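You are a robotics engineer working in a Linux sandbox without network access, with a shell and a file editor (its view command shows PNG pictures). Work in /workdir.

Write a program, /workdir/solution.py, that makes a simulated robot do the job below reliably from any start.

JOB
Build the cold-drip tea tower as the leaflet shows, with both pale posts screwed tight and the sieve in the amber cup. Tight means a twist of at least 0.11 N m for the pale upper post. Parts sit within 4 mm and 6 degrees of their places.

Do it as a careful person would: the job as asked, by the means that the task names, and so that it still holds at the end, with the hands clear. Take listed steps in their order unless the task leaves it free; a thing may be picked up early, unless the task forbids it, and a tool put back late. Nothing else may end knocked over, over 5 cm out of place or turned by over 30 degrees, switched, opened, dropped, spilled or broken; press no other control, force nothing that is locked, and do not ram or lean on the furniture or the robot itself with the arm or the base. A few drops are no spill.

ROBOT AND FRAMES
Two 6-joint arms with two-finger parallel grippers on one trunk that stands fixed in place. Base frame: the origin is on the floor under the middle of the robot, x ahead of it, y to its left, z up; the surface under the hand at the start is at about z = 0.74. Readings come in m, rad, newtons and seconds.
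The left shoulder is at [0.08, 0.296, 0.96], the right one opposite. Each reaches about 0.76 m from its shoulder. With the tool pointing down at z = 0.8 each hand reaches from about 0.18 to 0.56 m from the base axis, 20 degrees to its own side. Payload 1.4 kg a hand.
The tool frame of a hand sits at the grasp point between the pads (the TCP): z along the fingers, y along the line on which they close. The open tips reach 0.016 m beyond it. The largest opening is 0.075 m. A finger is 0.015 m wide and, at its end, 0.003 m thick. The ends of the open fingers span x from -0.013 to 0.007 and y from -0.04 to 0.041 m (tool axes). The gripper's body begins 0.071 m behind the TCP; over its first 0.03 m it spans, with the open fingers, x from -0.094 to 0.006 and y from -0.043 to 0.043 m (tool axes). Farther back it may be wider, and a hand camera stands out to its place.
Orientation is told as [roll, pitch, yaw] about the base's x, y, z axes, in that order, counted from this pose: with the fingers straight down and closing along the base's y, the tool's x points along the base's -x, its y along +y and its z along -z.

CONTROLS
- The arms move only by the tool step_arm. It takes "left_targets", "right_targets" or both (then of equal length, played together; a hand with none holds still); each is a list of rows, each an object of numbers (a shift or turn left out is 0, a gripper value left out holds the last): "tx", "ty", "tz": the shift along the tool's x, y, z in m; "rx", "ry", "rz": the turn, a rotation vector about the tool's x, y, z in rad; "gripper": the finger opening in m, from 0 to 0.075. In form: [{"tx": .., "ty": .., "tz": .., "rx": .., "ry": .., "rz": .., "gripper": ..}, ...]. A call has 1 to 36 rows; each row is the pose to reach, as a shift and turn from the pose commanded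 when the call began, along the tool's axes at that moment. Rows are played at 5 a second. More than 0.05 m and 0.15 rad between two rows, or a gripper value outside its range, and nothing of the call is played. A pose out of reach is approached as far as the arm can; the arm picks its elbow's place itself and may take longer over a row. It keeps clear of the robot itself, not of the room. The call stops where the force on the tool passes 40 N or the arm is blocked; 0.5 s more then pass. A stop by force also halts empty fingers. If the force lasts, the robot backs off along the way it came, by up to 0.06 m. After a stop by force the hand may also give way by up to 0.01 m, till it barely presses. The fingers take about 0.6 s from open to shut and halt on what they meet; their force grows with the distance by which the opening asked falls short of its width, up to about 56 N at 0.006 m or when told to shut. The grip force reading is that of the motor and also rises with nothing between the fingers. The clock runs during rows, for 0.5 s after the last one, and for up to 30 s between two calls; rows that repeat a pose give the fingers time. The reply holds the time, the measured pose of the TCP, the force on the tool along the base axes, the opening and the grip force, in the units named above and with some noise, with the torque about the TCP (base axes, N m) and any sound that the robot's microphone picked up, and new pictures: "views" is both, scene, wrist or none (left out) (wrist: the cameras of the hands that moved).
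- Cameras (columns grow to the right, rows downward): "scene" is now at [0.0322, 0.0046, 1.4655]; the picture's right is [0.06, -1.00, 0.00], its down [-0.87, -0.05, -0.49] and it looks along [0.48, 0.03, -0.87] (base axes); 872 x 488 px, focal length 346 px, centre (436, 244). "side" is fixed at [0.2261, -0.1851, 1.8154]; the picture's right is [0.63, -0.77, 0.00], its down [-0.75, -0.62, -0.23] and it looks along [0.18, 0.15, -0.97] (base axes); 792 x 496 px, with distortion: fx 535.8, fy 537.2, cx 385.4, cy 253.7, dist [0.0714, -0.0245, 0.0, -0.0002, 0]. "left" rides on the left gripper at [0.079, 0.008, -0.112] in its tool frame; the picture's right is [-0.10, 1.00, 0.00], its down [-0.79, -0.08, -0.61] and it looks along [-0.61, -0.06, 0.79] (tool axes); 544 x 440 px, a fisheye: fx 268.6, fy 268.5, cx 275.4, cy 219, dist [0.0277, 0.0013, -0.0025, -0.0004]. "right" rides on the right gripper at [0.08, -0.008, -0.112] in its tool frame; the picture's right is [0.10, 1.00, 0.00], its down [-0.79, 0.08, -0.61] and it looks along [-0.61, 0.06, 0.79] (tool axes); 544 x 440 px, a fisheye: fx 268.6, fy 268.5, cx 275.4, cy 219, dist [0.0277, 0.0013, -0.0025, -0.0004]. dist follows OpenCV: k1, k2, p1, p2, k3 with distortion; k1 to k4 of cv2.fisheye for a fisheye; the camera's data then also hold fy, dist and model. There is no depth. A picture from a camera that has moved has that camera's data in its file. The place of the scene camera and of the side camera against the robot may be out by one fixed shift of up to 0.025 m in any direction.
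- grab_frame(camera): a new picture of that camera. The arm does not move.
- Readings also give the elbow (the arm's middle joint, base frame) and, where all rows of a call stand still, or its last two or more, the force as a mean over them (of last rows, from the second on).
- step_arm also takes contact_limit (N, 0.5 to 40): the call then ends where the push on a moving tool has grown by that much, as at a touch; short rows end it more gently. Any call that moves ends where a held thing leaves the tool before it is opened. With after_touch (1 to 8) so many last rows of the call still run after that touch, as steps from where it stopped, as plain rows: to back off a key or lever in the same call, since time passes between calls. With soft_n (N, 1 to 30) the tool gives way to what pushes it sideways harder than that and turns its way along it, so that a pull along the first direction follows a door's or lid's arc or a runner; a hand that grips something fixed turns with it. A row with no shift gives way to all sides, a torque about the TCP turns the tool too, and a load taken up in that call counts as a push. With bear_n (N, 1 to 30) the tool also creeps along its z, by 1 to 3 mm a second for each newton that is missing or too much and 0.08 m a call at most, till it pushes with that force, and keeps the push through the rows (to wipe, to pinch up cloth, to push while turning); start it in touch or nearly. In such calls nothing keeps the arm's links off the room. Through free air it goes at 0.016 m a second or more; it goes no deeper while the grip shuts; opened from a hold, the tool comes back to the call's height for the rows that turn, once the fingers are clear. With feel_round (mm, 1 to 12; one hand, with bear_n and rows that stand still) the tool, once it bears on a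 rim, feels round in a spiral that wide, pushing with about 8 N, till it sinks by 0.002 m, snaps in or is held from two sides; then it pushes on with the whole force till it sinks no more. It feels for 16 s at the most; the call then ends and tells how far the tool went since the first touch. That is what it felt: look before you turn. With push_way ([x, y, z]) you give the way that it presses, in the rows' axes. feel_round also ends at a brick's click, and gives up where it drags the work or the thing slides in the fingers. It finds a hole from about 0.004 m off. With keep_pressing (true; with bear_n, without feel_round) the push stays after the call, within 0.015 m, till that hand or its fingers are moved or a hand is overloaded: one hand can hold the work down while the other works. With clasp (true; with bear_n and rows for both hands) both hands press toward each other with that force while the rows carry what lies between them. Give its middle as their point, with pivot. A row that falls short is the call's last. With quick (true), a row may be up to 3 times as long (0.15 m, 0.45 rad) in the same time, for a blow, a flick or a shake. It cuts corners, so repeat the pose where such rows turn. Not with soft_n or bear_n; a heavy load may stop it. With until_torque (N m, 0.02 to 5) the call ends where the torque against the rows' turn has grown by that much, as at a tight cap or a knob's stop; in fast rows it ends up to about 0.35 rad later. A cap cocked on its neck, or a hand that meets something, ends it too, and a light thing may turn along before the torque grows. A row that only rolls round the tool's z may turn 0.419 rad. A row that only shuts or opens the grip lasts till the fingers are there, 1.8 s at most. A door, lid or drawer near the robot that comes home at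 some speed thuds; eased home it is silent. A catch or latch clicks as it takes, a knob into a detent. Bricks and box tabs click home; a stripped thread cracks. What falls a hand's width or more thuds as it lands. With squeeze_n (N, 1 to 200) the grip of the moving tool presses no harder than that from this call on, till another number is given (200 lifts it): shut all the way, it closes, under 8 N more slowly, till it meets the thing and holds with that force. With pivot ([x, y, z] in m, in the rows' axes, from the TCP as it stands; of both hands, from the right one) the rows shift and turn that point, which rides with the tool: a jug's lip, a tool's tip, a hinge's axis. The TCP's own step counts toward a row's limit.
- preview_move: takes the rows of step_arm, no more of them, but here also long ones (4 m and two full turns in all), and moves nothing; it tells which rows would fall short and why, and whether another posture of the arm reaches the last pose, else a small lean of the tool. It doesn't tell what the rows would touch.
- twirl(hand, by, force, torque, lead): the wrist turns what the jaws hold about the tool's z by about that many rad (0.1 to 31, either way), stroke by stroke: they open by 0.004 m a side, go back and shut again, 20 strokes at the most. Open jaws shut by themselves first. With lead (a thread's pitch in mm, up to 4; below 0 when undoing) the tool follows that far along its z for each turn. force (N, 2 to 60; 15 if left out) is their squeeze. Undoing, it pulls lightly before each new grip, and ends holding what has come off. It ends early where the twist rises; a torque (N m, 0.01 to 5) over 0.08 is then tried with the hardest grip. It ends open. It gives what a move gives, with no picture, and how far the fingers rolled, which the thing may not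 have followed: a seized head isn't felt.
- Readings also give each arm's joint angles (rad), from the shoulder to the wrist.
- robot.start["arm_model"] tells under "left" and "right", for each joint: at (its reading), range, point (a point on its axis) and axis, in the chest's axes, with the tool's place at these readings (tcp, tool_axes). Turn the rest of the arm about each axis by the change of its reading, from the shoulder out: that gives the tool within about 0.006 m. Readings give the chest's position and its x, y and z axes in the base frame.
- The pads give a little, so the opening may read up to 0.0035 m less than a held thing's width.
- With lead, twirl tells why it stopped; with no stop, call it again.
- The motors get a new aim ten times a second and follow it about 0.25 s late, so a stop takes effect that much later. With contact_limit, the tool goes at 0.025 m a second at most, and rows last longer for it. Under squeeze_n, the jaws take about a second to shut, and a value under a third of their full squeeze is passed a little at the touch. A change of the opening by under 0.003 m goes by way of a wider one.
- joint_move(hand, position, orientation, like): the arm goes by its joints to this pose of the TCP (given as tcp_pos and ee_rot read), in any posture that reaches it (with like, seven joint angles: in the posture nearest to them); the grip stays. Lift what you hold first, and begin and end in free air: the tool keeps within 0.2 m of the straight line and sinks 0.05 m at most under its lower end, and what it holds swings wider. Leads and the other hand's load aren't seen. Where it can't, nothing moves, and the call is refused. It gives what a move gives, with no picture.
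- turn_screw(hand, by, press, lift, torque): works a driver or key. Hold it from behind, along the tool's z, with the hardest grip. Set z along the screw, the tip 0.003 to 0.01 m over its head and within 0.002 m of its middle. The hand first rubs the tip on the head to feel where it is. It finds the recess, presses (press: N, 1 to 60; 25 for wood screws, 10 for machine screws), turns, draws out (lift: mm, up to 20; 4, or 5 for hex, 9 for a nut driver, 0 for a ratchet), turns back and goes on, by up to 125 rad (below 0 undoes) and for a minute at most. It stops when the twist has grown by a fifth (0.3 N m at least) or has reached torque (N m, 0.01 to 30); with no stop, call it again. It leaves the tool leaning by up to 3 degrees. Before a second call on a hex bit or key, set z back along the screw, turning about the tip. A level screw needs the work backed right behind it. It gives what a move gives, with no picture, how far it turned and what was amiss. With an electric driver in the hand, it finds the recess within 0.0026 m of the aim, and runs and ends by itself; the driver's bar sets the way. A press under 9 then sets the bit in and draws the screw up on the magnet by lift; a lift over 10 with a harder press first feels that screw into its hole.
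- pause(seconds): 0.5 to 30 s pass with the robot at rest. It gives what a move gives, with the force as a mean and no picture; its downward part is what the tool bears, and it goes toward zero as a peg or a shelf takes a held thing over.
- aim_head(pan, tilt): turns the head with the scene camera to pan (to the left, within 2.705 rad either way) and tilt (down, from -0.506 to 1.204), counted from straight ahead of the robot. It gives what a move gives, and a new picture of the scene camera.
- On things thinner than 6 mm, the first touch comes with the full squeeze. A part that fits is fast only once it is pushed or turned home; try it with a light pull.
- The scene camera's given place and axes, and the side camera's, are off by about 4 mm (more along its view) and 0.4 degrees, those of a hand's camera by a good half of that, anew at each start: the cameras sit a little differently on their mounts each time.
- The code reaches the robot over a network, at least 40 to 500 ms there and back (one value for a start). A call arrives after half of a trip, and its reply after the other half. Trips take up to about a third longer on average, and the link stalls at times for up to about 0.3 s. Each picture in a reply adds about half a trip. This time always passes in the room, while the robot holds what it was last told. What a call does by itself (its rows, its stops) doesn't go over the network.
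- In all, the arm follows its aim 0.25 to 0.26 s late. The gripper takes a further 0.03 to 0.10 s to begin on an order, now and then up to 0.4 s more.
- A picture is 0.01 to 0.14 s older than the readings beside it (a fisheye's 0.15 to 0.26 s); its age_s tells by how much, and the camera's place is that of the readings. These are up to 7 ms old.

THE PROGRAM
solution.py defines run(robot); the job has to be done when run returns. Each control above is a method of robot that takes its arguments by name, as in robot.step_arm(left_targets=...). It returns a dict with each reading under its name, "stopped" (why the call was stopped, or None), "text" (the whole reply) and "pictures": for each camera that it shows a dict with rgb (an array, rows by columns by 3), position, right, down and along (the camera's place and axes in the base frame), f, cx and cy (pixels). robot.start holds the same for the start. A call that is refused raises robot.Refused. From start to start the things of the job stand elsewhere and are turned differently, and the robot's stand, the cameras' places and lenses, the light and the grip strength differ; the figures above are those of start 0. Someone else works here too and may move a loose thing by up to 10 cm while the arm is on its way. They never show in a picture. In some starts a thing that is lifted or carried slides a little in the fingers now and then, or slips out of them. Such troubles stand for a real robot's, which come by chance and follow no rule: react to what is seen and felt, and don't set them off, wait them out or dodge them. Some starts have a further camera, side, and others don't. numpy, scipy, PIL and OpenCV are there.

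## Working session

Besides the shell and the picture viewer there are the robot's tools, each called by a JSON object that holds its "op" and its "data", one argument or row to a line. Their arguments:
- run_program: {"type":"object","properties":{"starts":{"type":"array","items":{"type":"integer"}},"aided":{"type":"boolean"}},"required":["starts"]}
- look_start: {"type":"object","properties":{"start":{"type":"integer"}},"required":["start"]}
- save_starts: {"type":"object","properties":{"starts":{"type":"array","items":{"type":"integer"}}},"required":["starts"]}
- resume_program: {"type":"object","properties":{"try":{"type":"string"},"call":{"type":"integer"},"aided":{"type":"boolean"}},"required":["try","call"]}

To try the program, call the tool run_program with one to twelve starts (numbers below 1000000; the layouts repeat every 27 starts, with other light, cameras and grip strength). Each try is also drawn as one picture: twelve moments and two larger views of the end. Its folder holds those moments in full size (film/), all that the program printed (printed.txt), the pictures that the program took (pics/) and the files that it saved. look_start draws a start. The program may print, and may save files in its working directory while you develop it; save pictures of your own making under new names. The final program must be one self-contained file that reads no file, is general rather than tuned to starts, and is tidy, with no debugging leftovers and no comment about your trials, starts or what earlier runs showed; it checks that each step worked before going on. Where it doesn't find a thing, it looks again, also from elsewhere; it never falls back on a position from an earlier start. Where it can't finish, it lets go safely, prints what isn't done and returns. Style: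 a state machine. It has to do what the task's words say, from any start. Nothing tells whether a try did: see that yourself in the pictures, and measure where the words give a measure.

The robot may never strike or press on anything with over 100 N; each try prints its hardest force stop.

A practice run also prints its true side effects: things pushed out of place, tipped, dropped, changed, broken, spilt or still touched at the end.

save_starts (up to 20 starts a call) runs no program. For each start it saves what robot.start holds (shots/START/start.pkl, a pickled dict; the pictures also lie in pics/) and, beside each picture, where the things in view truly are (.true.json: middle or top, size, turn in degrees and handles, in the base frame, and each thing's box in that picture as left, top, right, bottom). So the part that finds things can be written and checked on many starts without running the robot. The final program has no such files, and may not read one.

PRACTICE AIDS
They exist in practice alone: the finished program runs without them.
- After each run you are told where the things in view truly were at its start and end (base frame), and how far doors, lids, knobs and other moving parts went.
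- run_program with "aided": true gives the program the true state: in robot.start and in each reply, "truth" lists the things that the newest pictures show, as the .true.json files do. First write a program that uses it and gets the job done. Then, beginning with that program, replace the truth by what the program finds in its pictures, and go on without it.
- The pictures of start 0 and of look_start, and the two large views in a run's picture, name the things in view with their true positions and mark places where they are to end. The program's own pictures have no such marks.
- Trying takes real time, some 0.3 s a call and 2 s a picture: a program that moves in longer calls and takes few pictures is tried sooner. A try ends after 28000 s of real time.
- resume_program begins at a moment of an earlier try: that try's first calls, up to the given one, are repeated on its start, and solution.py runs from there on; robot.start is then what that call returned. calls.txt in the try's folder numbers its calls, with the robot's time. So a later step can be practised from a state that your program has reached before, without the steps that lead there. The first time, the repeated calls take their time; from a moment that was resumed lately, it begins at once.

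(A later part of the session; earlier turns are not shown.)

{"op": "run_program", "data": {
  "starts": [1026,1055,1083,1111,1139,1167,1196,1224,1252,1280,1308,1339]
}}

```text
start 1026: the program ran to its end; ended at 1202 s after 696 calls; force stops 0; side effects: none; picture: runs/033_start1026/film.png
truly, at the start (base frame, m): tower plinth middle [0.559, 0.062, 0.755], turned 113.0 degrees; dark lower post middle [0.531, 0.427, 0.811], turned -90.0 degrees; dark lower post middle [0.531, 0.367, 0.811], turned -90.0 degrees; wooden yoke middle [0.29, 0.253, 0.746], turned -103.0 degrees; wooden yoke middle [0.701, 0.307, 0.746], turned 91.0 degrees; glass beaker middle [0.595, -0.122, 0.769], turned 115.0 degrees; amber brewing cup middle [0.321, -0.096, 0.77], turned -152.0 degrees; steel sieve middle [0.617, -0.259, 0.765], turned 74.0 degrees; blue water flask middle [0.433, -0.284, 0.776], turned 86.0 degrees; wooden flask lid middle [0.351, 0.105, 0.754], turned -153.0 degrees; pale upper post middle [0.531, 0.297, 0.795], turned 90.0 degrees; pale upper post middle [0.531, 0.237, 0.795], turned 90.0 degrees; post board middle [0.466, 0.332, 0.753], turned -90.0 degrees; glassware board middle [0.466, -0.208, 0.75], turned -90.0 degrees
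truly, at the end (base frame, m): tower plinth middle [0.559, 0.062, 0.755], turned 113.0 degrees; dark lower post middle [0.534, 0.119, 0.81], turned -158.0 degrees; dark lower post middle [0.583, 0.005, 0.81], turned -158.0 degrees; wooden yoke middle [0.558, 0.062, 0.852], turned -67.0 degrees; wooden yoke middle [0.559, 0.062, 0.942], turned 113.0 degrees; glass beaker middle [0.559, 0.063, 0.795], turned 139.0 degrees; amber brewing cup middle [0.558, 0.062, 0.866], turned -56.0 degrees; steel sieve middle [0.558, 0.063, 0.887], turned 137.0 degrees; blue water flask middle [0.56, 0.063, 0.961], turned -58.0 degrees; wooden flask lid middle [0.56, 0.062, 1.005], turned -97.0 degrees; pale upper post middle [0.534, 0.119, 0.905], turned 50.0 degrees; pale upper post middle [0.583, 0.005, 0.905], turned 41.0 degrees; post board middle [0.466, 0.332, 0.753], turned -90.0 degrees; glassware board middle [0.466, -0.208, 0.75], turned -90.0 degrees
done: beaker
done: first dark post
done: second dark post
done: lower yoke
done: first pale post
done: second pale post
done: amber cup
done: sieve
done: upper yoke
done: blue flask
done: lid

start 1055: the program ran to its end; ended at 1307 s after 666 calls; force stops 0; side effects: none; picture: runs/033_start1055/film.png
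truly, at the start (base frame, m): tower plinth middle [0.453, 0.105, 0.755], turned -6.0 degrees; dark lower post middle [0.531, 0.427, 0.811], turned -90.0 degrees; dark lower post middle [0.531, 0.367, 0.811], turned -90.0 degrees; wooden yoke middle [0.318, 0.283, 0.746], turned -67.0 degrees; wooden yoke middle [0.466, 0.367, 0.754], turned -90.0 degrees; glass beaker middle [0.49, -0.038, 0.769], turned 168.0 degrees; amber brewing cup middle [0.627, -0.199, 0.77], turned 14.0 degrees; steel sieve middle [0.656, -0.066, 0.765], turned 5.0 degrees; blue water flask middle [0.311, -0.23, 0.776], turned 30.0 degrees; wooden flask lid middle [0.347, -0.017, 0.754], turned -136.0 degrees; pale upper post middle [0.531, 0.297, 0.795], turned 90.0 degrees; pale upper post middle [0.531, 0.237, 0.795], turned 90.0 degrees; glassware board middle [0.45, -0.227, 0.75], turned -97.0 degrees; post board middle [0.466, 0.332, 0.753], turned -90.0 degrees
truly, at the end (base frame, m): tower plinth middle [0.453, 0.105, 0.755], turned -6.0 degrees; dark lower post middle [0.392, 0.111, 0.81], turned 172.0 degrees; dark lower post middle [0.515, 0.098, 0.81], turned -98.0 degrees; wooden yoke middle [0.454, 0.105, 0.942], turned -6.0 degrees; wooden yoke middle [0.453, 0.104, 0.852], turned 174.0 degrees; glass beaker middle [0.455, 0.105, 0.795], turned 173.0 degrees; amber brewing cup middle [0.454, 0.105, 0.866], turned 84.0 degrees; steel sieve middle [0.455, 0.105, 0.887], turned 46.0 degrees; blue water flask middle [0.455, 0.105, 0.961], turned 64.0 degrees; wooden flask lid middle [0.455, 0.105, 1.005], turned -99.0 degrees; pale upper post middle [0.392, 0.111, 0.905], turned 51.0 degrees; pale upper post middle [0.515, 0.098, 0.905], turned 55.0 degrees; post board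 middle [0.466, 0.332, 0.753], turned -90.0 degrees; glassware board middle [0.45, -0.227, 0.75], turned -97.0 degrees
done: beaker
done: first dark post
done: second dark post
done: lower yoke
done: first pale post
done: second pale post
done: amber cup
done: sieve
done: upper yoke
done: blue flask
done: lid

start 1083: the program ran to its end; ended at 1145 s after 641 calls; force stops 0; side effects: none; picture: runs/033_start1083/film.png
truly, at the start (base frame, m): tower plinth middle [0.315, 0.029, 0.755], turned 3.0 degrees; dark lower post middle [0.479, 0.369, 0.811], turned -95.0 degrees; dark lower post middle [0.474, 0.31, 0.811], turned -95.0 degrees; wooden yoke middle [0.379, 0.28, 0.754], turned 67.0 degrees; wooden yoke middle [0.513, 0.049, 0.746], turned -21.0 degrees; glass beaker middle [0.277, -0.353, 0.769], turned -7.0 degrees; amber brewing cup middle [0.518, -0.415, 0.77], turned -105.0 degrees; steel sieve middle [0.558, -0.134, 0.765], turned -15.0 degrees; blue water flask middle [0.537, -0.329, 0.776], turned -80.0 degrees; wooden flask lid middle [0.268, -0.238, 0.754], turned -1.0 degrees; pale upper post middle [0.467, 0.24, 0.795], turned 85.0 degrees; pale upper post middle [0.461, 0.18, 0.795], turned 85.0 degrees; glassware board middle [0.416, -0.258, 0.75], turned -90.0 degrees; post board middle [0.406, 0.281, 0.753], turned -95.0 degrees; tower leaflet middle [0.758, -0.143, 0.873], turned -80.0 degrees
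truly, at the end (base frame, m): tower plinth middle [0.315, 0.029, 0.755], turned 3.0 degrees; dark lower post middle [0.377, 0.032, 0.81], turned -180.0 degrees; dark lower post middle [0.253, 0.026, 0.81], turned -180.0 degrees; wooden yoke middle [0.314, 0.028, 0.852], turned 3.0 degrees; wooden yoke middle [0.315, 0.028, 0.942], turned 2.0 degrees; glass beaker middle [0.314, 0.028, 0.795], turned -95.0 degrees; amber brewing cup middle [0.314, 0.029, 0.866], turned -31.0 degrees; steel sieve middle [0.315, 0.028, 0.887], turned 64.0 degrees; blue water flask middle [0.315, 0.028, 0.961], turned -8.0 degrees; wooden flask lid middle [0.316, 0.028, 1.005], turned 30.0 degrees; pale upper post middle [0.253, 0.026, 0.905], turned 17.0 degrees; pale upper post middle [0.377, 0.031, 0.905], turned 29.0 degrees; post board middle [0.406, 0.281, 0.753], turned -95.0 degrees; glassware board middle [0.416, -0.258, 0.75], turned -90.0 degrees
done: beaker
done: first dark post
done: second dark post
done: lower yoke
done: first pale post
done: second pale post
done: amber cup
done: sieve
done: upper yoke
done: blue flask
done: lid

start 1111: the program ran to its end; ended at 1209 s after 674 calls; force stops 0; side effects: none; picture: runs/033_start1111/film.png
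truly, at the start (base frame, m): tower plinth middle [0.37, 0.025, 0.755], turned 0.0 degrees; dark lower post middle [0.471, 0.349, 0.811], turned -105.0 degrees; dark lower post middle [0.455, 0.291, 0.811], turned -105.0 degrees; wooden yoke middle [0.315, 0.255, 0.754], turned -105.0 degrees; wooden yoke middle [0.393, 0.307, 0.754], turned -105.0 degrees; glass beaker middle [0.416, -0.329, 0.777], turned -39.0 degrees; amber brewing cup middle [0.358, -0.422, 0.77], turned 155.0 degrees; steel sieve middle [0.599, -0.148, 0.765], turned 25.0 degrees; blue water flask middle [0.485, -0.085, 0.776], turned 86.0 degrees; wooden flask lid middle [0.586, -0.237, 0.754], turned 125.0 degrees; pale upper post middle [0.438, 0.223, 0.795], turned 75.0 degrees; pale upper post middle [0.423, 0.165, 0.795], turned 75.0 degrees; glassware board middle [0.416, -0.258, 0.75], turned -90.0 degrees; post board middle [0.384, 0.273, 0.753], turned -105.0 degrees; tower leaflet middle [0.758, -0.23, 0.873], turned -86.0 degrees
truly, at the end (base frame, m): tower plinth middle [0.37, 0.025, 0.755], turned 0.0 degrees; dark lower post middle [0.432, 0.025, 0.81], turned 177.0 degrees; dark lower post middle [0.308, 0.025, 0.81], turned 178.0 degrees; wooden yoke middle [0.371, 0.025, 0.942], turned 179.0 degrees; wooden yoke middle [0.369, 0.025, 0.852], turned -180.0 degrees; glass beaker middle [0.369, 0.024, 0.795], turned 91.0 degrees; amber brewing cup middle [0.369, 0.025, 0.866], turned -148.0 degrees; steel sieve middle [0.37, 0.024, 0.887], turned 86.0 degrees; blue water flask middle [0.371, 0.024, 0.961], turned 94.0 degrees; wooden flask lid middle [0.371, 0.024, 1.005], turned 158.0 degrees; pale upper post middle [0.308, 0.025, 0.905], turned 74.0 degrees; pale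 upper post middle [0.432, 0.025, 0.905], turned 88.0 degrees; post board middle [0.384, 0.273, 0.753], turned -105.0 degrees; glassware board middle [0.416, -0.258, 0.75], turned -90.0 degrees
done: beaker
done: first dark post
done: second dark post
done: lower yoke
done: first pale post
done: second pale post
done: amber cup
done: sieve
done: upper yoke
trouble: not where it was: blue flask
done: blue flask
done: lid

start 1139: the program ran to its end; ended at 1333 s after 659 calls; force stops 0; side effects: none; picture: runs/033_start1139/film.png
truly, at the start (base frame, m): tower plinth middle [0.393, 0.07, 0.755], turned -24.0 degrees; dark lower post middle [0.461, 0.449, 0.811], turned -85.0 degrees; dark lower post middle [0.466, 0.389, 0.811], turned -85.0 degrees; wooden yoke middle [0.345, 0.309, 0.754], turned -85.0 degrees; wooden yoke middle [0.401, 0.384, 0.754], turned -85.0 degrees; glass beaker middle [0.591, -0.097, 0.769], turned 30.0 degrees; amber brewing cup middle [0.361, -0.375, 0.77], turned 177.0 degrees; steel sieve middle [0.6, -0.277, 0.765], turned -172.0 degrees; blue water flask middle [0.277, -0.111, 0.776], turned 175.0 degrees; wooden flask lid middle [0.415, -0.27, 0.762], turned -115.0 degrees; pale upper post middle [0.472, 0.32, 0.795], turned 95.0 degrees; pale upper post middle [0.477, 0.26, 0.795], turned 95.0 degrees; glassware board middle [0.416, -0.208, 0.75], turned -90.0 degrees; post board middle [0.404, 0.349, 0.753], turned -85.0 degrees
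truly, at the end (base frame, m): tower plinth middle [0.393, 0.07, 0.755], turned -24.0 degrees; dark lower post middle [0.337, 0.095, 0.81], turned 154.0 degrees; dark lower post middle [0.45, 0.045, 0.81], turned 155.0 degrees; wooden yoke middle [0.394, 0.07, 0.942], turned 156.0 degrees; wooden yoke middle [0.394, 0.07, 0.852], turned 157.0 degrees; glass beaker middle [0.392, 0.069, 0.795], turned 42.0 degrees; amber brewing cup middle [0.394, 0.07, 0.866], turned -157.0 degrees; steel sieve middle [0.395, 0.069, 0.887], turned -143.0 degrees; blue water flask middle [0.394, 0.07, 0.961], turned -141.0 degrees; wooden flask lid middle [0.395, 0.071, 1.005], turned -120.0 degrees; pale upper post middle [0.45, 0.045, 0.905], turned 81.0 degrees; pale upper post middle [0.337, 0.095, 0.905], turned 35.0 degrees; post board middle [0.404, 0.349, 0.753], turned -85.0 degrees; glassware board middle [0.416, -0.208, 0.75], turned -90.0 degrees
done: beaker
done: first dark post
done: second dark post
done: lower yoke
done: first pale post
done: second pale post
done: amber cup
done: sieve
done: upper yoke
done: blue flask
done: lid

start 1167: the program ran to its end; ended at 1185 s after 645 calls; force stops 0; side effects: none; picture: runs/033_start1167/film.png
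truly, at the start (base frame, m): tower plinth middle [0.449, 0.016, 0.755], turned -91.0 degrees; dark lower post middle [0.452, 0.391, 0.811], turned -90.0 degrees; dark lower post middle [0.452, 0.331, 0.811], turned -90.0 degrees; wooden yoke middle [0.365, 0.299, 0.754], turned 96.0 degrees; wooden yoke middle [0.604, 0.203, 0.746], turned 60.0 degrees; glass beaker middle [0.332, 0.076, 0.769], turned -149.0 degrees; amber brewing cup middle [0.305, -0.035, 0.77], turned 75.0 degrees; steel sieve middle [0.263, -0.132, 0.765], turned 90.0 degrees; blue water flask middle [0.561, -0.234, 0.776], turned -25.0 degrees; wooden flask lid middle [0.47, -0.247, 0.762], turned -78.0 degrees; pale upper post middle [0.452, 0.261, 0.795], turned 90.0 degrees; pale upper post middle [0.452, 0.201, 0.795], turned 90.0 degrees; glassware board middle [0.416, -0.258, 0.75], turned -90.0 degrees; post board middle [0.387, 0.296, 0.753], turned -90.0 degrees
truly, at the end (base frame, m): tower plinth middle [0.449, 0.016, 0.755], turned -91.0 degrees; dark lower post middle [0.449, -0.046, 0.81], turned -92.0 degrees; dark lower post middle [0.45, 0.078, 0.81], turned -92.0 degrees; wooden yoke middle [0.449, 0.016, 0.852], turned 89.0 degrees; wooden yoke middle [0.45, 0.016, 0.942], turned 90.0 degrees; glass beaker middle [0.451, 0.016, 0.795], turned -91.0 degrees; amber brewing cup middle [0.449, 0.016, 0.866], turned 171.0 degrees; steel sieve middle [0.45, 0.017, 0.887], turned -176.0 degrees; blue water flask middle [0.45, 0.016, 0.961], turned 12.0 degrees; wooden flask lid middle [0.451, 0.016, 1.005], turned -5.0 degrees; pale upper post middle [0.449, -0.046, 0.905], turned 77.0 degrees; pale upper post middle [0.45, 0.078, 0.905], turned 41.0 degrees; post board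 middle [0.387, 0.296, 0.753], turned -90.0 degrees; glassware board middle [0.416, -0.258, 0.75], turned -90.0 degrees
done: beaker
done: first dark post
done: second dark post
done: lower yoke
done: first pale post
done: second pale post
done: amber cup
done: sieve
done: upper yoke
done: blue flask
done: lid

start 1196: the program ran to its end; ended at 1234 s after 678 calls; force stops 0; side effects: none; picture: runs/033_start1196/film.png
truly, at the start (base frame, m): tower plinth middle [0.549, 0.006, 0.755], turned 98.0 degrees; dark lower post middle [0.511, 0.362, 0.811], turned -89.0 degrees; dark lower post middle [0.513, 0.302, 0.811], turned -89.0 degrees; wooden yoke middle [0.387, 0.229, 0.754], turned -89.0 degrees; wooden yoke middle [0.448, 0.301, 0.754], turned -89.0 degrees; glass beaker middle [0.329, -0.134, 0.769], turned -13.0 degrees; amber brewing cup middle [0.44, -0.303, 0.778], turned -82.0 degrees; steel sieve middle [0.589, -0.326, 0.765], turned -82.0 degrees; blue water flask middle [0.44, -0.389, 0.787], turned -26.0 degrees; wooden flask lid middle [0.356, 0.027, 0.754], turned 8.0 degrees; pale upper post middle [0.514, 0.232, 0.795], turned 91.0 degrees; pale upper post middle [0.515, 0.172, 0.795], turned 91.0 degrees; glassware board middle [0.466, -0.258, 0.75], turned -90.0 degrees; post board middle [0.448, 0.266, 0.753], turned -89.0 degrees
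truly, at the end (base frame, m): tower plinth middle [0.549, 0.006, 0.755], turned 98.0 degrees; dark lower post middle [0.558, -0.055, 0.81], turned -83.0 degrees; dark lower post middle [0.54, 0.067, 0.81], turned -84.0 degrees; wooden yoke middle [0.55, 0.006, 0.942], turned -82.0 degrees; wooden yoke middle [0.549, 0.005, 0.852], turned -82.0 degrees; glass beaker middle [0.55, 0.005, 0.795], turned 11.0 degrees; amber brewing cup middle [0.549, 0.005, 0.866], turned -25.0 degrees; steel sieve middle [0.55, 0.005, 0.887], turned -40.0 degrees; blue water flask middle [0.55, 0.006, 0.961], turned -26.0 degrees; wooden flask lid middle [0.551, 0.006, 1.005], turned -23.0 degrees; pale upper post middle [0.54, 0.067, 0.905], turned 95.0 degrees; pale upper post middle [0.558, -0.055, 0.905], turned 56.0 degrees; post board middle [0.448, 0.266, 0.753], turned -89.0 degrees; glassware board middle [0.466, -0.258, 0.75], turned -90.0 degrees
done: beaker
done: first dark post
done: second dark post
done: lower yoke
done: first pale post
done: second pale post
done: amber cup
done: sieve
trouble: not where it was: yoke
done: upper yoke
done: blue flask
done: lid

start 1224: the program ran to its end; ended at 1217 s after 654 calls; force stops 0; side effects: none; picture: runs/033_start1224/film.png
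truly, at the start (base frame, m): tower plinth middle [0.454, -0.004, 0.755], turned 47.0 degrees; dark lower post middle [0.49, 0.388, 0.811], turned -84.0 degrees; dark lower post middle [0.496, 0.328, 0.811], turned -84.0 degrees; wooden yoke middle [0.377, 0.246, 0.754], turned -84.0 degrees; wooden yoke middle [0.637, 0.291, 0.746], turned -117.0 degrees; glass beaker middle [0.538, -0.433, 0.769], turned 76.0 degrees; amber brewing cup middle [0.329, -0.209, 0.77], turned -23.0 degrees; steel sieve middle [0.608, -0.054, 0.765], turned -124.0 degrees; blue water flask middle [0.605, -0.247, 0.776], turned -173.0 degrees; wooden flask lid middle [0.451, -0.297, 0.762], turned -136.0 degrees; pale upper post middle [0.504, 0.259, 0.795], turned 96.0 degrees; pale upper post middle [0.51, 0.199, 0.795], turned 96.0 degrees; glassware board middle [0.466, -0.258, 0.75], turned -90.0 degrees; post board middle [0.435, 0.287, 0.753], turned -84.0 degrees
truly, at the end (base frame, m): tower plinth middle [0.455, -0.004, 0.755], turned 47.0 degrees; dark lower post middle [0.497, 0.042, 0.81], turned -44.0 degrees; dark lower post middle [0.412, -0.049, 0.81], turned -135.0 degrees; wooden yoke middle [0.454, -0.004, 0.852], turned -132.0 degrees; wooden yoke middle [0.455, -0.003, 0.942], turned -133.0 degrees; glass beaker middle [0.456, -0.002, 0.795], turned 129.0 degrees; amber brewing cup middle [0.454, -0.004, 0.866], turned 0.0 degrees; steel sieve middle [0.455, -0.003, 0.887], turned 167.0 degrees; blue water flask middle [0.455, -0.002, 0.961], turned -142.0 degrees; wooden flask lid middle [0.455, -0.002, 1.005], turned -164.0 degrees; pale upper post middle [0.497, 0.042, 0.905], turned 92.0 degrees; pale upper post middle [0.412, -0.049, 0.905], turned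 79.0 degrees; post board middle [0.435, 0.287, 0.753], turned -84.0 degrees; glassware board middle [0.466, -0.258, 0.75], turned -90.0 degrees
done: beaker
done: first dark post
done: second dark post
done: lower yoke
done: first pale post
done: second pale post
done: amber cup
done: sieve
done: upper yoke
done: blue flask
done: lid

start 1252: the program ran to its end; ended at 1225 s after 703 calls; force stops 0; side effects: none; picture: runs/033_start1252/film.png
truly, at the start (base frame, m): tower plinth middle [0.554, -0.019, 0.755], turned 107.0 degrees; dark lower post middle [0.529, 0.334, 0.811], turned -94.0 degrees; dark lower post middle [0.524, 0.274, 0.811], turned -94.0 degrees; wooden yoke middle [0.375, -0.078, 0.746], turned 174.0 degrees; wooden yoke middle [0.412, 0.215, 0.754], turned 95.0 degrees; glass beaker middle [0.626, -0.318, 0.769], turned -119.0 degrees; amber brewing cup middle [0.39, -0.394, 0.778], turned -93.0 degrees; steel sieve middle [0.404, -0.326, 0.773], turned 7.0 degrees; blue water flask middle [0.575, -0.144, 0.771], turned -26.0 degrees; wooden flask lid middle [0.325, -0.229, 0.754], turned 32.0 degrees; pale upper post middle [0.519, 0.204, 0.795], turned 86.0 degrees; pale upper post middle [0.514, 0.144, 0.795], turned 86.0 degrees; glassware board middle [0.466, -0.308, 0.75], turned -90.0 degrees; post board middle [0.456, 0.244, 0.753], turned -94.0 degrees
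truly, at the end (base frame, m): tower plinth middle [0.554, -0.019, 0.755], turned 107.0 degrees; dark lower post middle [0.572, -0.078, 0.81], turned -74.0 degrees; dark lower post middle [0.536, 0.04, 0.81], turned -75.0 degrees; wooden yoke middle [0.554, -0.019, 0.942], turned 107.0 degrees; wooden yoke middle [0.554, -0.02, 0.852], turned 107.0 degrees; glass beaker middle [0.554, -0.018, 0.795], turned -72.0 degrees; amber brewing cup middle [0.555, -0.019, 0.866], turned -117.0 degrees; steel sieve middle [0.555, -0.02, 0.887], turned -27.0 degrees; blue water flask middle [0.554, -0.019, 0.961], turned -113.0 degrees; wooden flask lid middle [0.554, -0.018, 1.005], turned -17.0 degrees; pale upper post middle [0.536, 0.04, 0.905], turned 91.0 degrees; pale upper post middle [0.572, -0.078, 0.905], turned 50.0 degrees; glassware board middle [0.466, -0.308, 0.75], turned -90.0 degrees; post board middle [0.457, 0.244, 0.753], turned -94.0 degrees
done: beaker
done: first dark post
done: second dark post
done: lower yoke
done: first pale post
done: second pale post
done: amber cup
done: sieve
done: upper yoke
done: blue flask
done: lid

start 1280: the program ran to its end; ended at 1160 s after 624 calls; force stops 0; side effects: none; picture: runs/033_start1280/film.png
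truly, at the start (base frame, m): tower plinth middle [0.468, -0.022, 0.755], turned -83.0 degrees; dark lower post middle [0.507, 0.331, 0.811], turned -97.0 degrees; dark lower post middle [0.5, 0.272, 0.811], turned -97.0 degrees; wooden yoke middle [0.625, -0.058, 0.746], turned 68.0 degrees; wooden yoke middle [0.721, 0.168, 0.746], turned 47.0 degrees; glass beaker middle [0.311, -0.262, 0.769], turned 158.0 degrees; amber brewing cup middle [0.325, -0.138, 0.77], turned 107.0 degrees; steel sieve middle [0.552, -0.483, 0.765], turned -179.0 degrees; blue water flask middle [0.469, -0.215, 0.784], turned -53.0 degrees; wooden flask lid middle [0.636, -0.25, 0.754], turned 2.0 degrees; pale upper post middle [0.491, 0.202, 0.795], turned 83.0 degrees; pale upper post middle [0.483, 0.143, 0.795], turned 83.0 degrees; glassware board middle [0.466, -0.308, 0.75], turned -90.0 degrees; post board middle [0.431, 0.245, 0.753], turned -97.0 degrees
truly, at the end (base frame, m): tower plinth middle [0.468, -0.022, 0.755], turned -83.0 degrees; dark lower post middle [0.476, -0.084, 0.81], turned -84.0 degrees; dark lower post middle [0.46, 0.039, 0.81], turned -85.0 degrees; wooden yoke middle [0.467, -0.023, 0.852], turned 97.0 degrees; wooden yoke middle [0.468, -0.022, 0.942], turned 97.0 degrees; glass beaker middle [0.469, -0.022, 0.795], turned 19.0 degrees; amber brewing cup middle [0.468, -0.022, 0.866], turned -176.0 degrees; steel sieve middle [0.468, -0.022, 0.887], turned -161.0 degrees; blue water flask middle [0.468, -0.021, 0.961], turned -77.0 degrees; wooden flask lid middle [0.469, -0.021, 1.005], turned 15.0 degrees; pale upper post middle [0.476, -0.084, 0.905], turned 85.0 degrees; pale upper post middle [0.46, 0.039, 0.905], turned 80.0 degrees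; glassware board middle [0.466, -0.308, 0.75], turned -90.0 degrees; post board middle [0.431, 0.245, 0.753], turned -97.0 degrees
done: beaker
done: first dark post
done: second dark post
done: lower yoke
done: first pale post
done: second pale post
done: amber cup
done: sieve
done: upper yoke
done: blue flask
done: lid

start 1308: the program ran to its end; ended at 1405 s after 733 calls; force stops 0; side effects: none; picture: runs/033_start1308/film.png
truly, at the start (base frame, m): tower plinth middle [0.474, 0.085, 0.755], turned -152.0 degrees; dark lower post middle [0.481, 0.477, 0.811], turned -90.0 degrees; dark lower post middle [0.481, 0.417, 0.811], turned -90.0 degrees; wooden yoke middle [0.281, 0.405, 0.746], turned -101.0 degrees; wooden yoke middle [0.399, 0.415, 0.754], turned -113.0 degrees; glass beaker middle [0.484, -0.092, 0.777], turned -172.0 degrees; amber brewing cup middle [0.587, -0.146, 0.77], turned 176.0 degrees; steel sieve middle [0.59, -0.284, 0.765], turned 146.0 degrees; blue water flask middle [0.434, -0.277, 0.784], turned -4.0 degrees; wooden flask lid middle [0.348, -0.187, 0.762], turned 14.0 degrees; pale upper post middle [0.481, 0.347, 0.795], turned 90.0 degrees; pale upper post middle [0.481, 0.287, 0.795], turned 90.0 degrees; post board middle [0.416, 0.382, 0.753], turned -90.0 degrees; glassware board middle [0.416, -0.158, 0.75], turned -90.0 degrees
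truly, at the end (base frame, m): tower plinth middle [0.474, 0.085, 0.755], turned -152.0 degrees; dark lower post middle [0.419, 0.056, 0.81], turned -153.0 degrees; dark lower post middle [0.528, 0.115, 0.81], turned -154.0 degrees; wooden yoke middle [0.473, 0.085, 0.942], turned -152.0 degrees; wooden yoke middle [0.473, 0.085, 0.852], turned -152.0 degrees; glass beaker middle [0.475, 0.085, 0.795], turned -141.0 degrees; amber brewing cup middle [0.473, 0.085, 0.866], turned 147.0 degrees; steel sieve middle [0.474, 0.084, 0.887], turned -160.0 degrees; blue water flask middle [0.473, 0.084, 0.961], turned 138.0 degrees; wooden flask lid middle [0.474, 0.084, 1.005], turned 32.0 degrees; pale upper post middle [0.528, 0.115, 0.905], turned 11.0 degrees; pale upper post middle [0.419, 0.056, 0.905], turned 44.0 degrees; post board middle [0.416, 0.382, 0.753], turned -90.0 degrees; glassware board middle [0.416, -0.158, 0.75], turned -90.0 degrees
done: beaker
done: first dark post
done: second dark post
done: lower yoke
done: first pale post
done: second pale post
done: amber cup
done: sieve
done: upper yoke
trouble: the blue flask slipped
done: blue flask
done: lid

start 1339: the program ran to its end; ended at 1356 s after 655 calls; force stops 0; side effects: none; picture: runs/033_start1339/film.png
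truly, at the start (base frame, m): tower plinth middle [0.36, 0.017, 0.755], turned -59.0 degrees; dark lower post middle [0.431, 0.377, 0.811], turned -90.0 degrees; dark lower post middle [0.431, 0.317, 0.811], turned -90.0 degrees; wooden yoke middle [0.304, 0.247, 0.754], turned -90.0 degrees; wooden yoke middle [0.459, 0.556, 0.746], turned 5.0 degrees; glass beaker middle [0.33, -0.421, 0.769], turned 65.0 degrees; amber brewing cup middle [0.511, -0.289, 0.77], turned -97.0 degrees; steel sieve middle [0.222, -0.123, 0.765], turned -19.0 degrees; blue water flask middle [0.453, -0.187, 0.784], turned -156.0 degrees; wooden flask lid middle [0.342, -0.29, 0.762], turned -5.0 degrees; pale upper post middle [0.431, 0.247, 0.795], turned 90.0 degrees; pale upper post middle [0.431, 0.187, 0.795], turned 90.0 degrees; glassware board middle [0.366, -0.258, 0.75], turned -90.0 degrees; post board middle [0.366, 0.282, 0.753], turned -90.0 degrees; tower leaflet middle [0.686, -0.193, 0.873], turned -95.0 degrees
truly, at the end (base frame, m): tower plinth middle [0.36, 0.017, 0.755], turned -59.0 degrees; dark lower post middle [0.328, 0.07, 0.81], turned 119.0 degrees; dark lower post middle [0.392, -0.035, 0.81], turned -151.0 degrees; wooden yoke middle [0.359, 0.018, 0.942], turned -59.0 degrees; wooden yoke middle [0.36, 0.017, 0.852], turned -59.0 degrees; glass beaker middle [0.36, 0.016, 0.795], turned -157.0 degrees; amber brewing cup middle [0.359, 0.016, 0.866], turned -114.0 degrees; steel sieve middle [0.36, 0.016, 0.887], turned -99.0 degrees; blue water flask middle [0.359, 0.019, 0.961], turned -176.0 degrees; wooden flask lid middle [0.359, 0.019, 1.005], turned -24.0 degrees; pale upper post middle [0.392, -0.035, 0.905], turned 76.0 degrees; pale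 upper post middle [0.328, 0.07, 0.905], turned 73.0 degrees; post board middle [0.366, 0.282, 0.753], turned -90.0 degrees; glassware board middle [0.366, -0.258, 0.75], turned -90.0 degrees
done: beaker
done: first dark post
done: second dark post
done: lower yoke
done: first pale post
done: second pale post
done: amber cup
done: sieve
done: upper yoke
done: blue flask
done: lid
```

View /workdir/runs/033_start1308/film.png

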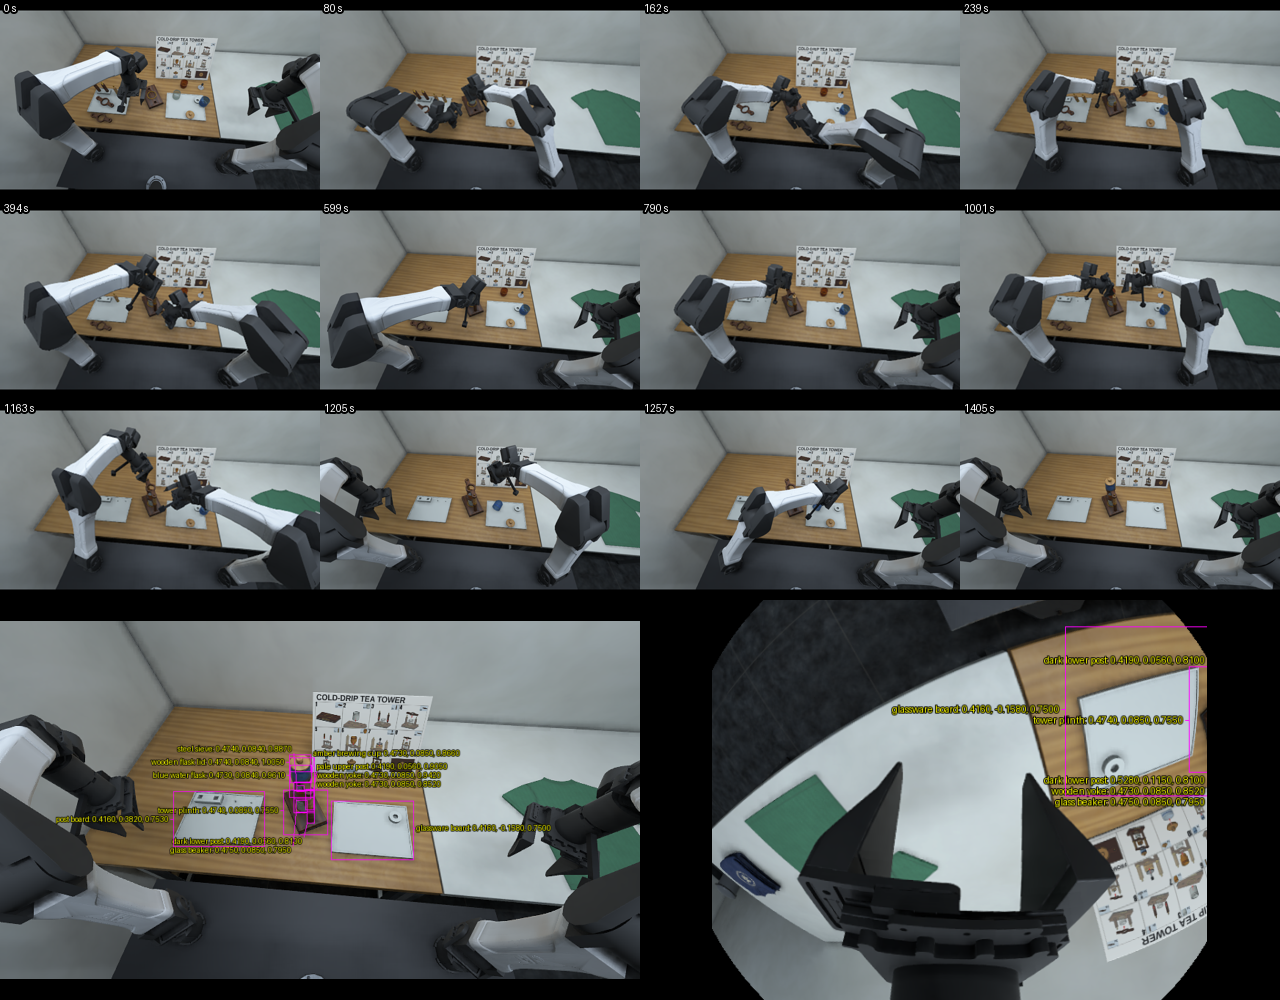

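```bash
cd /workdir; ls runs/033_start1308 runs/033_start1308/film; cat runs/033_start1308/printed.txt; tail -150 runs/033_start1308/calls.txt | awk '{printf "%s:%s:%s ", $1,$2,substr($4,1,5)}'; echo; ls runs/033_start1308/pics | tail -130 | grep png | xargs
```

```text
runs/033_start1308:
calls.txt
film
film.png
pics
printed.txt
solution.py

runs/033_start1308/film:
00_0s.png
01_80s.png
02_162s.png
03_239s.png
04_394s.png
05_599s.png
06_790s.png
07_1001s.png
08_1163s.png
09_1205s.png
10_1257s.png
11_1405s.png
done: beaker
done: first dark post
done: second dark post
done: lower yoke
done: first pale post
done: second pale post
done: amber cup
done: sieve
done: upper yoke
trouble: the blue flask slipped
done: blue flask
done: lid
584:1139.6:grab_ 585:1140.0:grab_ 586:1143.4:step_ 587:1144.6:pause 588:1144.8:grab_ 589:1145.2:grab_ 590:1147.7:step_ 591:1148.9:step_ 592:1150.0:step_ 593:1151.2:step_ 594:1152.4:step_ 595:1153.5:step_ 596:1154.7:step_ 597:1155.9:pause 598:1156.4:grab_ 599:1156.7:grab_ 600:1159.4:step_ 601:1161.5:step_ 602:1162.7:pause 603:1163.0:grab_ 604:1163.4:grab_ 605:1165.5:pause 606:1165.8:grab_ 607:1171.7:step_ 608:1172.9:pause 609:1173.2:grab_ 610:1174.7:pause 611:1174.9:grab_ 612:1177.3:step_ 613:1178.5:pause 614:1178.8:grab_ 615:1180.7:step_ 616:1182.1:pause 617:1182.3:grab_ 618:1184.5:step_ 619:1185.8:step_ 620:1187.8:step_ 621:1190.1:step_ 622:1191.4:pause 623:1191.6:grab_ 624:1196.3:step_ 625:1199.8:step_ 626:1202.5:pause 627:1203.7:step_ 628:1205.0:pause 629:1205.2:grab_ 630:1205.6:grab_ 631:1205.9:grab_ 632:1221.1:joint 633:1224.1:step_ 634:1225.4:pause 635:1225.6:grab_ 636:1226.0:grab_ 637:1226.3:grab_ 638:1241.6:pause 639:1241.9:grab_ 640:1247.6:step_ 641:1248.8:joint 642:1255.0:step_ 643:1256.3:pause 644:1256.6:grab_ 645:1258.1:pause 646:1258.4:grab_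 647:1261.8:step_ 648:1263.0:pause 649:1263.3:grab_ 650:1265.5:step_ 651:1266.7:pause 652:1267.0:grab_ 653:1269.5:step_ 654:1270.8:step_ 655:1272.7:step_ 656:1275.2:step_ 657:1276.4:pause 658:1276.6:grab_ 659:1283.6:step_ 660:1289.2:step_ 661:1290.4:pause 662:1290.7:grab_ 663:1291.0:grab_ 664:1294.5:step_ 665:1295.7:pause 666:1295.9:grab_ 667:1296.3:grab_ 668:1298.9:step_ 669:1300.2:step_ 670:1301.4:step_ 671:1302.5:step_ 672:1303.6:step_ 673:1304.8:step_ 674:1305.9:step_ 675:1307.0:step_ 676:1308.1:step_ 677:1309.3:step_ 678:1310.5:step_ 679:1311.7:pause 680:1311.9:grab_ 681:1312.3:grab_ 682:1314.8:step_ 683:1316.7:step_ 684:1318.0:pause 685:1318.2:grab_ 686:1318.6:grab_ 687:1321.1:pause 688:1321.4:grab_ 689:1327.6:step_ 690:1334.2:step_ 691:1335.4:pause 692:1335.6:grab_ 693:1337.1:pause 694:1337.3:grab_ 695:1340.1:step_ 696:1341.3:pause 697:1341.7:grab_ 698:1343.6:step_ 699:1344.8:pause 700:1345.1:grab_ 701:1347.4:step_ 702:1348.7:step_ 703:1349.9:step_ 704:1351.9:step_ 705:1354.4:step_ 706:1355.6:pause 707:1355.8:grab_ 708:1360.5:step_ 709:1367.6:step_ 710:1368.9:pause 711:1369.1:grab_ 712:1369.5:grab_ 713:1372.6:step_ 714:1373.8:pause 715:1374.1:grab_ 716:1374.4:grab_ 717:1377.2:step_ 718:1378.4:step_ 719:1379.5:step_ 720:1380.7:step_ 721:1382.0:step_ 722:1383.1:step_ 723:1384.2:step_ 724:1385.5:pause 725:1385.8:grab_ 726:1386.1:grab_ 727:1389.0:step_ 728:1391.1:step_ 729:1392.3:pause 730:1392.5:grab_ 731:1392.9:grab_ 732:1398.3:step_ 733:1404.8:step_ 
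566_right.png 569_right.png 575_right.png 580_right.png 581_left.png 584_right.png 585_left.png 603_right.png 604_left.png 608_right.png 609_left.png 611_scene.png 614_scene.png 616_left.png 619_left.png 622_left.png 628_left.png 633_left.png 634_right.png 637_left.png 638_right.png 647_left.png 648_right.png 653_left.png 654_right.png 656_scene.png 659_scene.png 661_right.png 664_right.png 667_right.png 673_right.png 679_scene.png 680_left.png 681_right.png 685_scene.png 686_left.png 687_right.png 689_scene.png 694_scene.png 696_left.png 699_left.png 702_left.png 708_left.png 712_left.png 713_right.png 716_left.png 717_right.png 730_left.png 731_right.png 735_left.png 736_right.png 738_scene.png 742_scene.png 744_left.png 747_left.png 750_left.png 757_left.png 761_left.png 762_right.png 765_left.png 766_right.png 775_left.png 776_right.png 780_left.png 781_right.png
```

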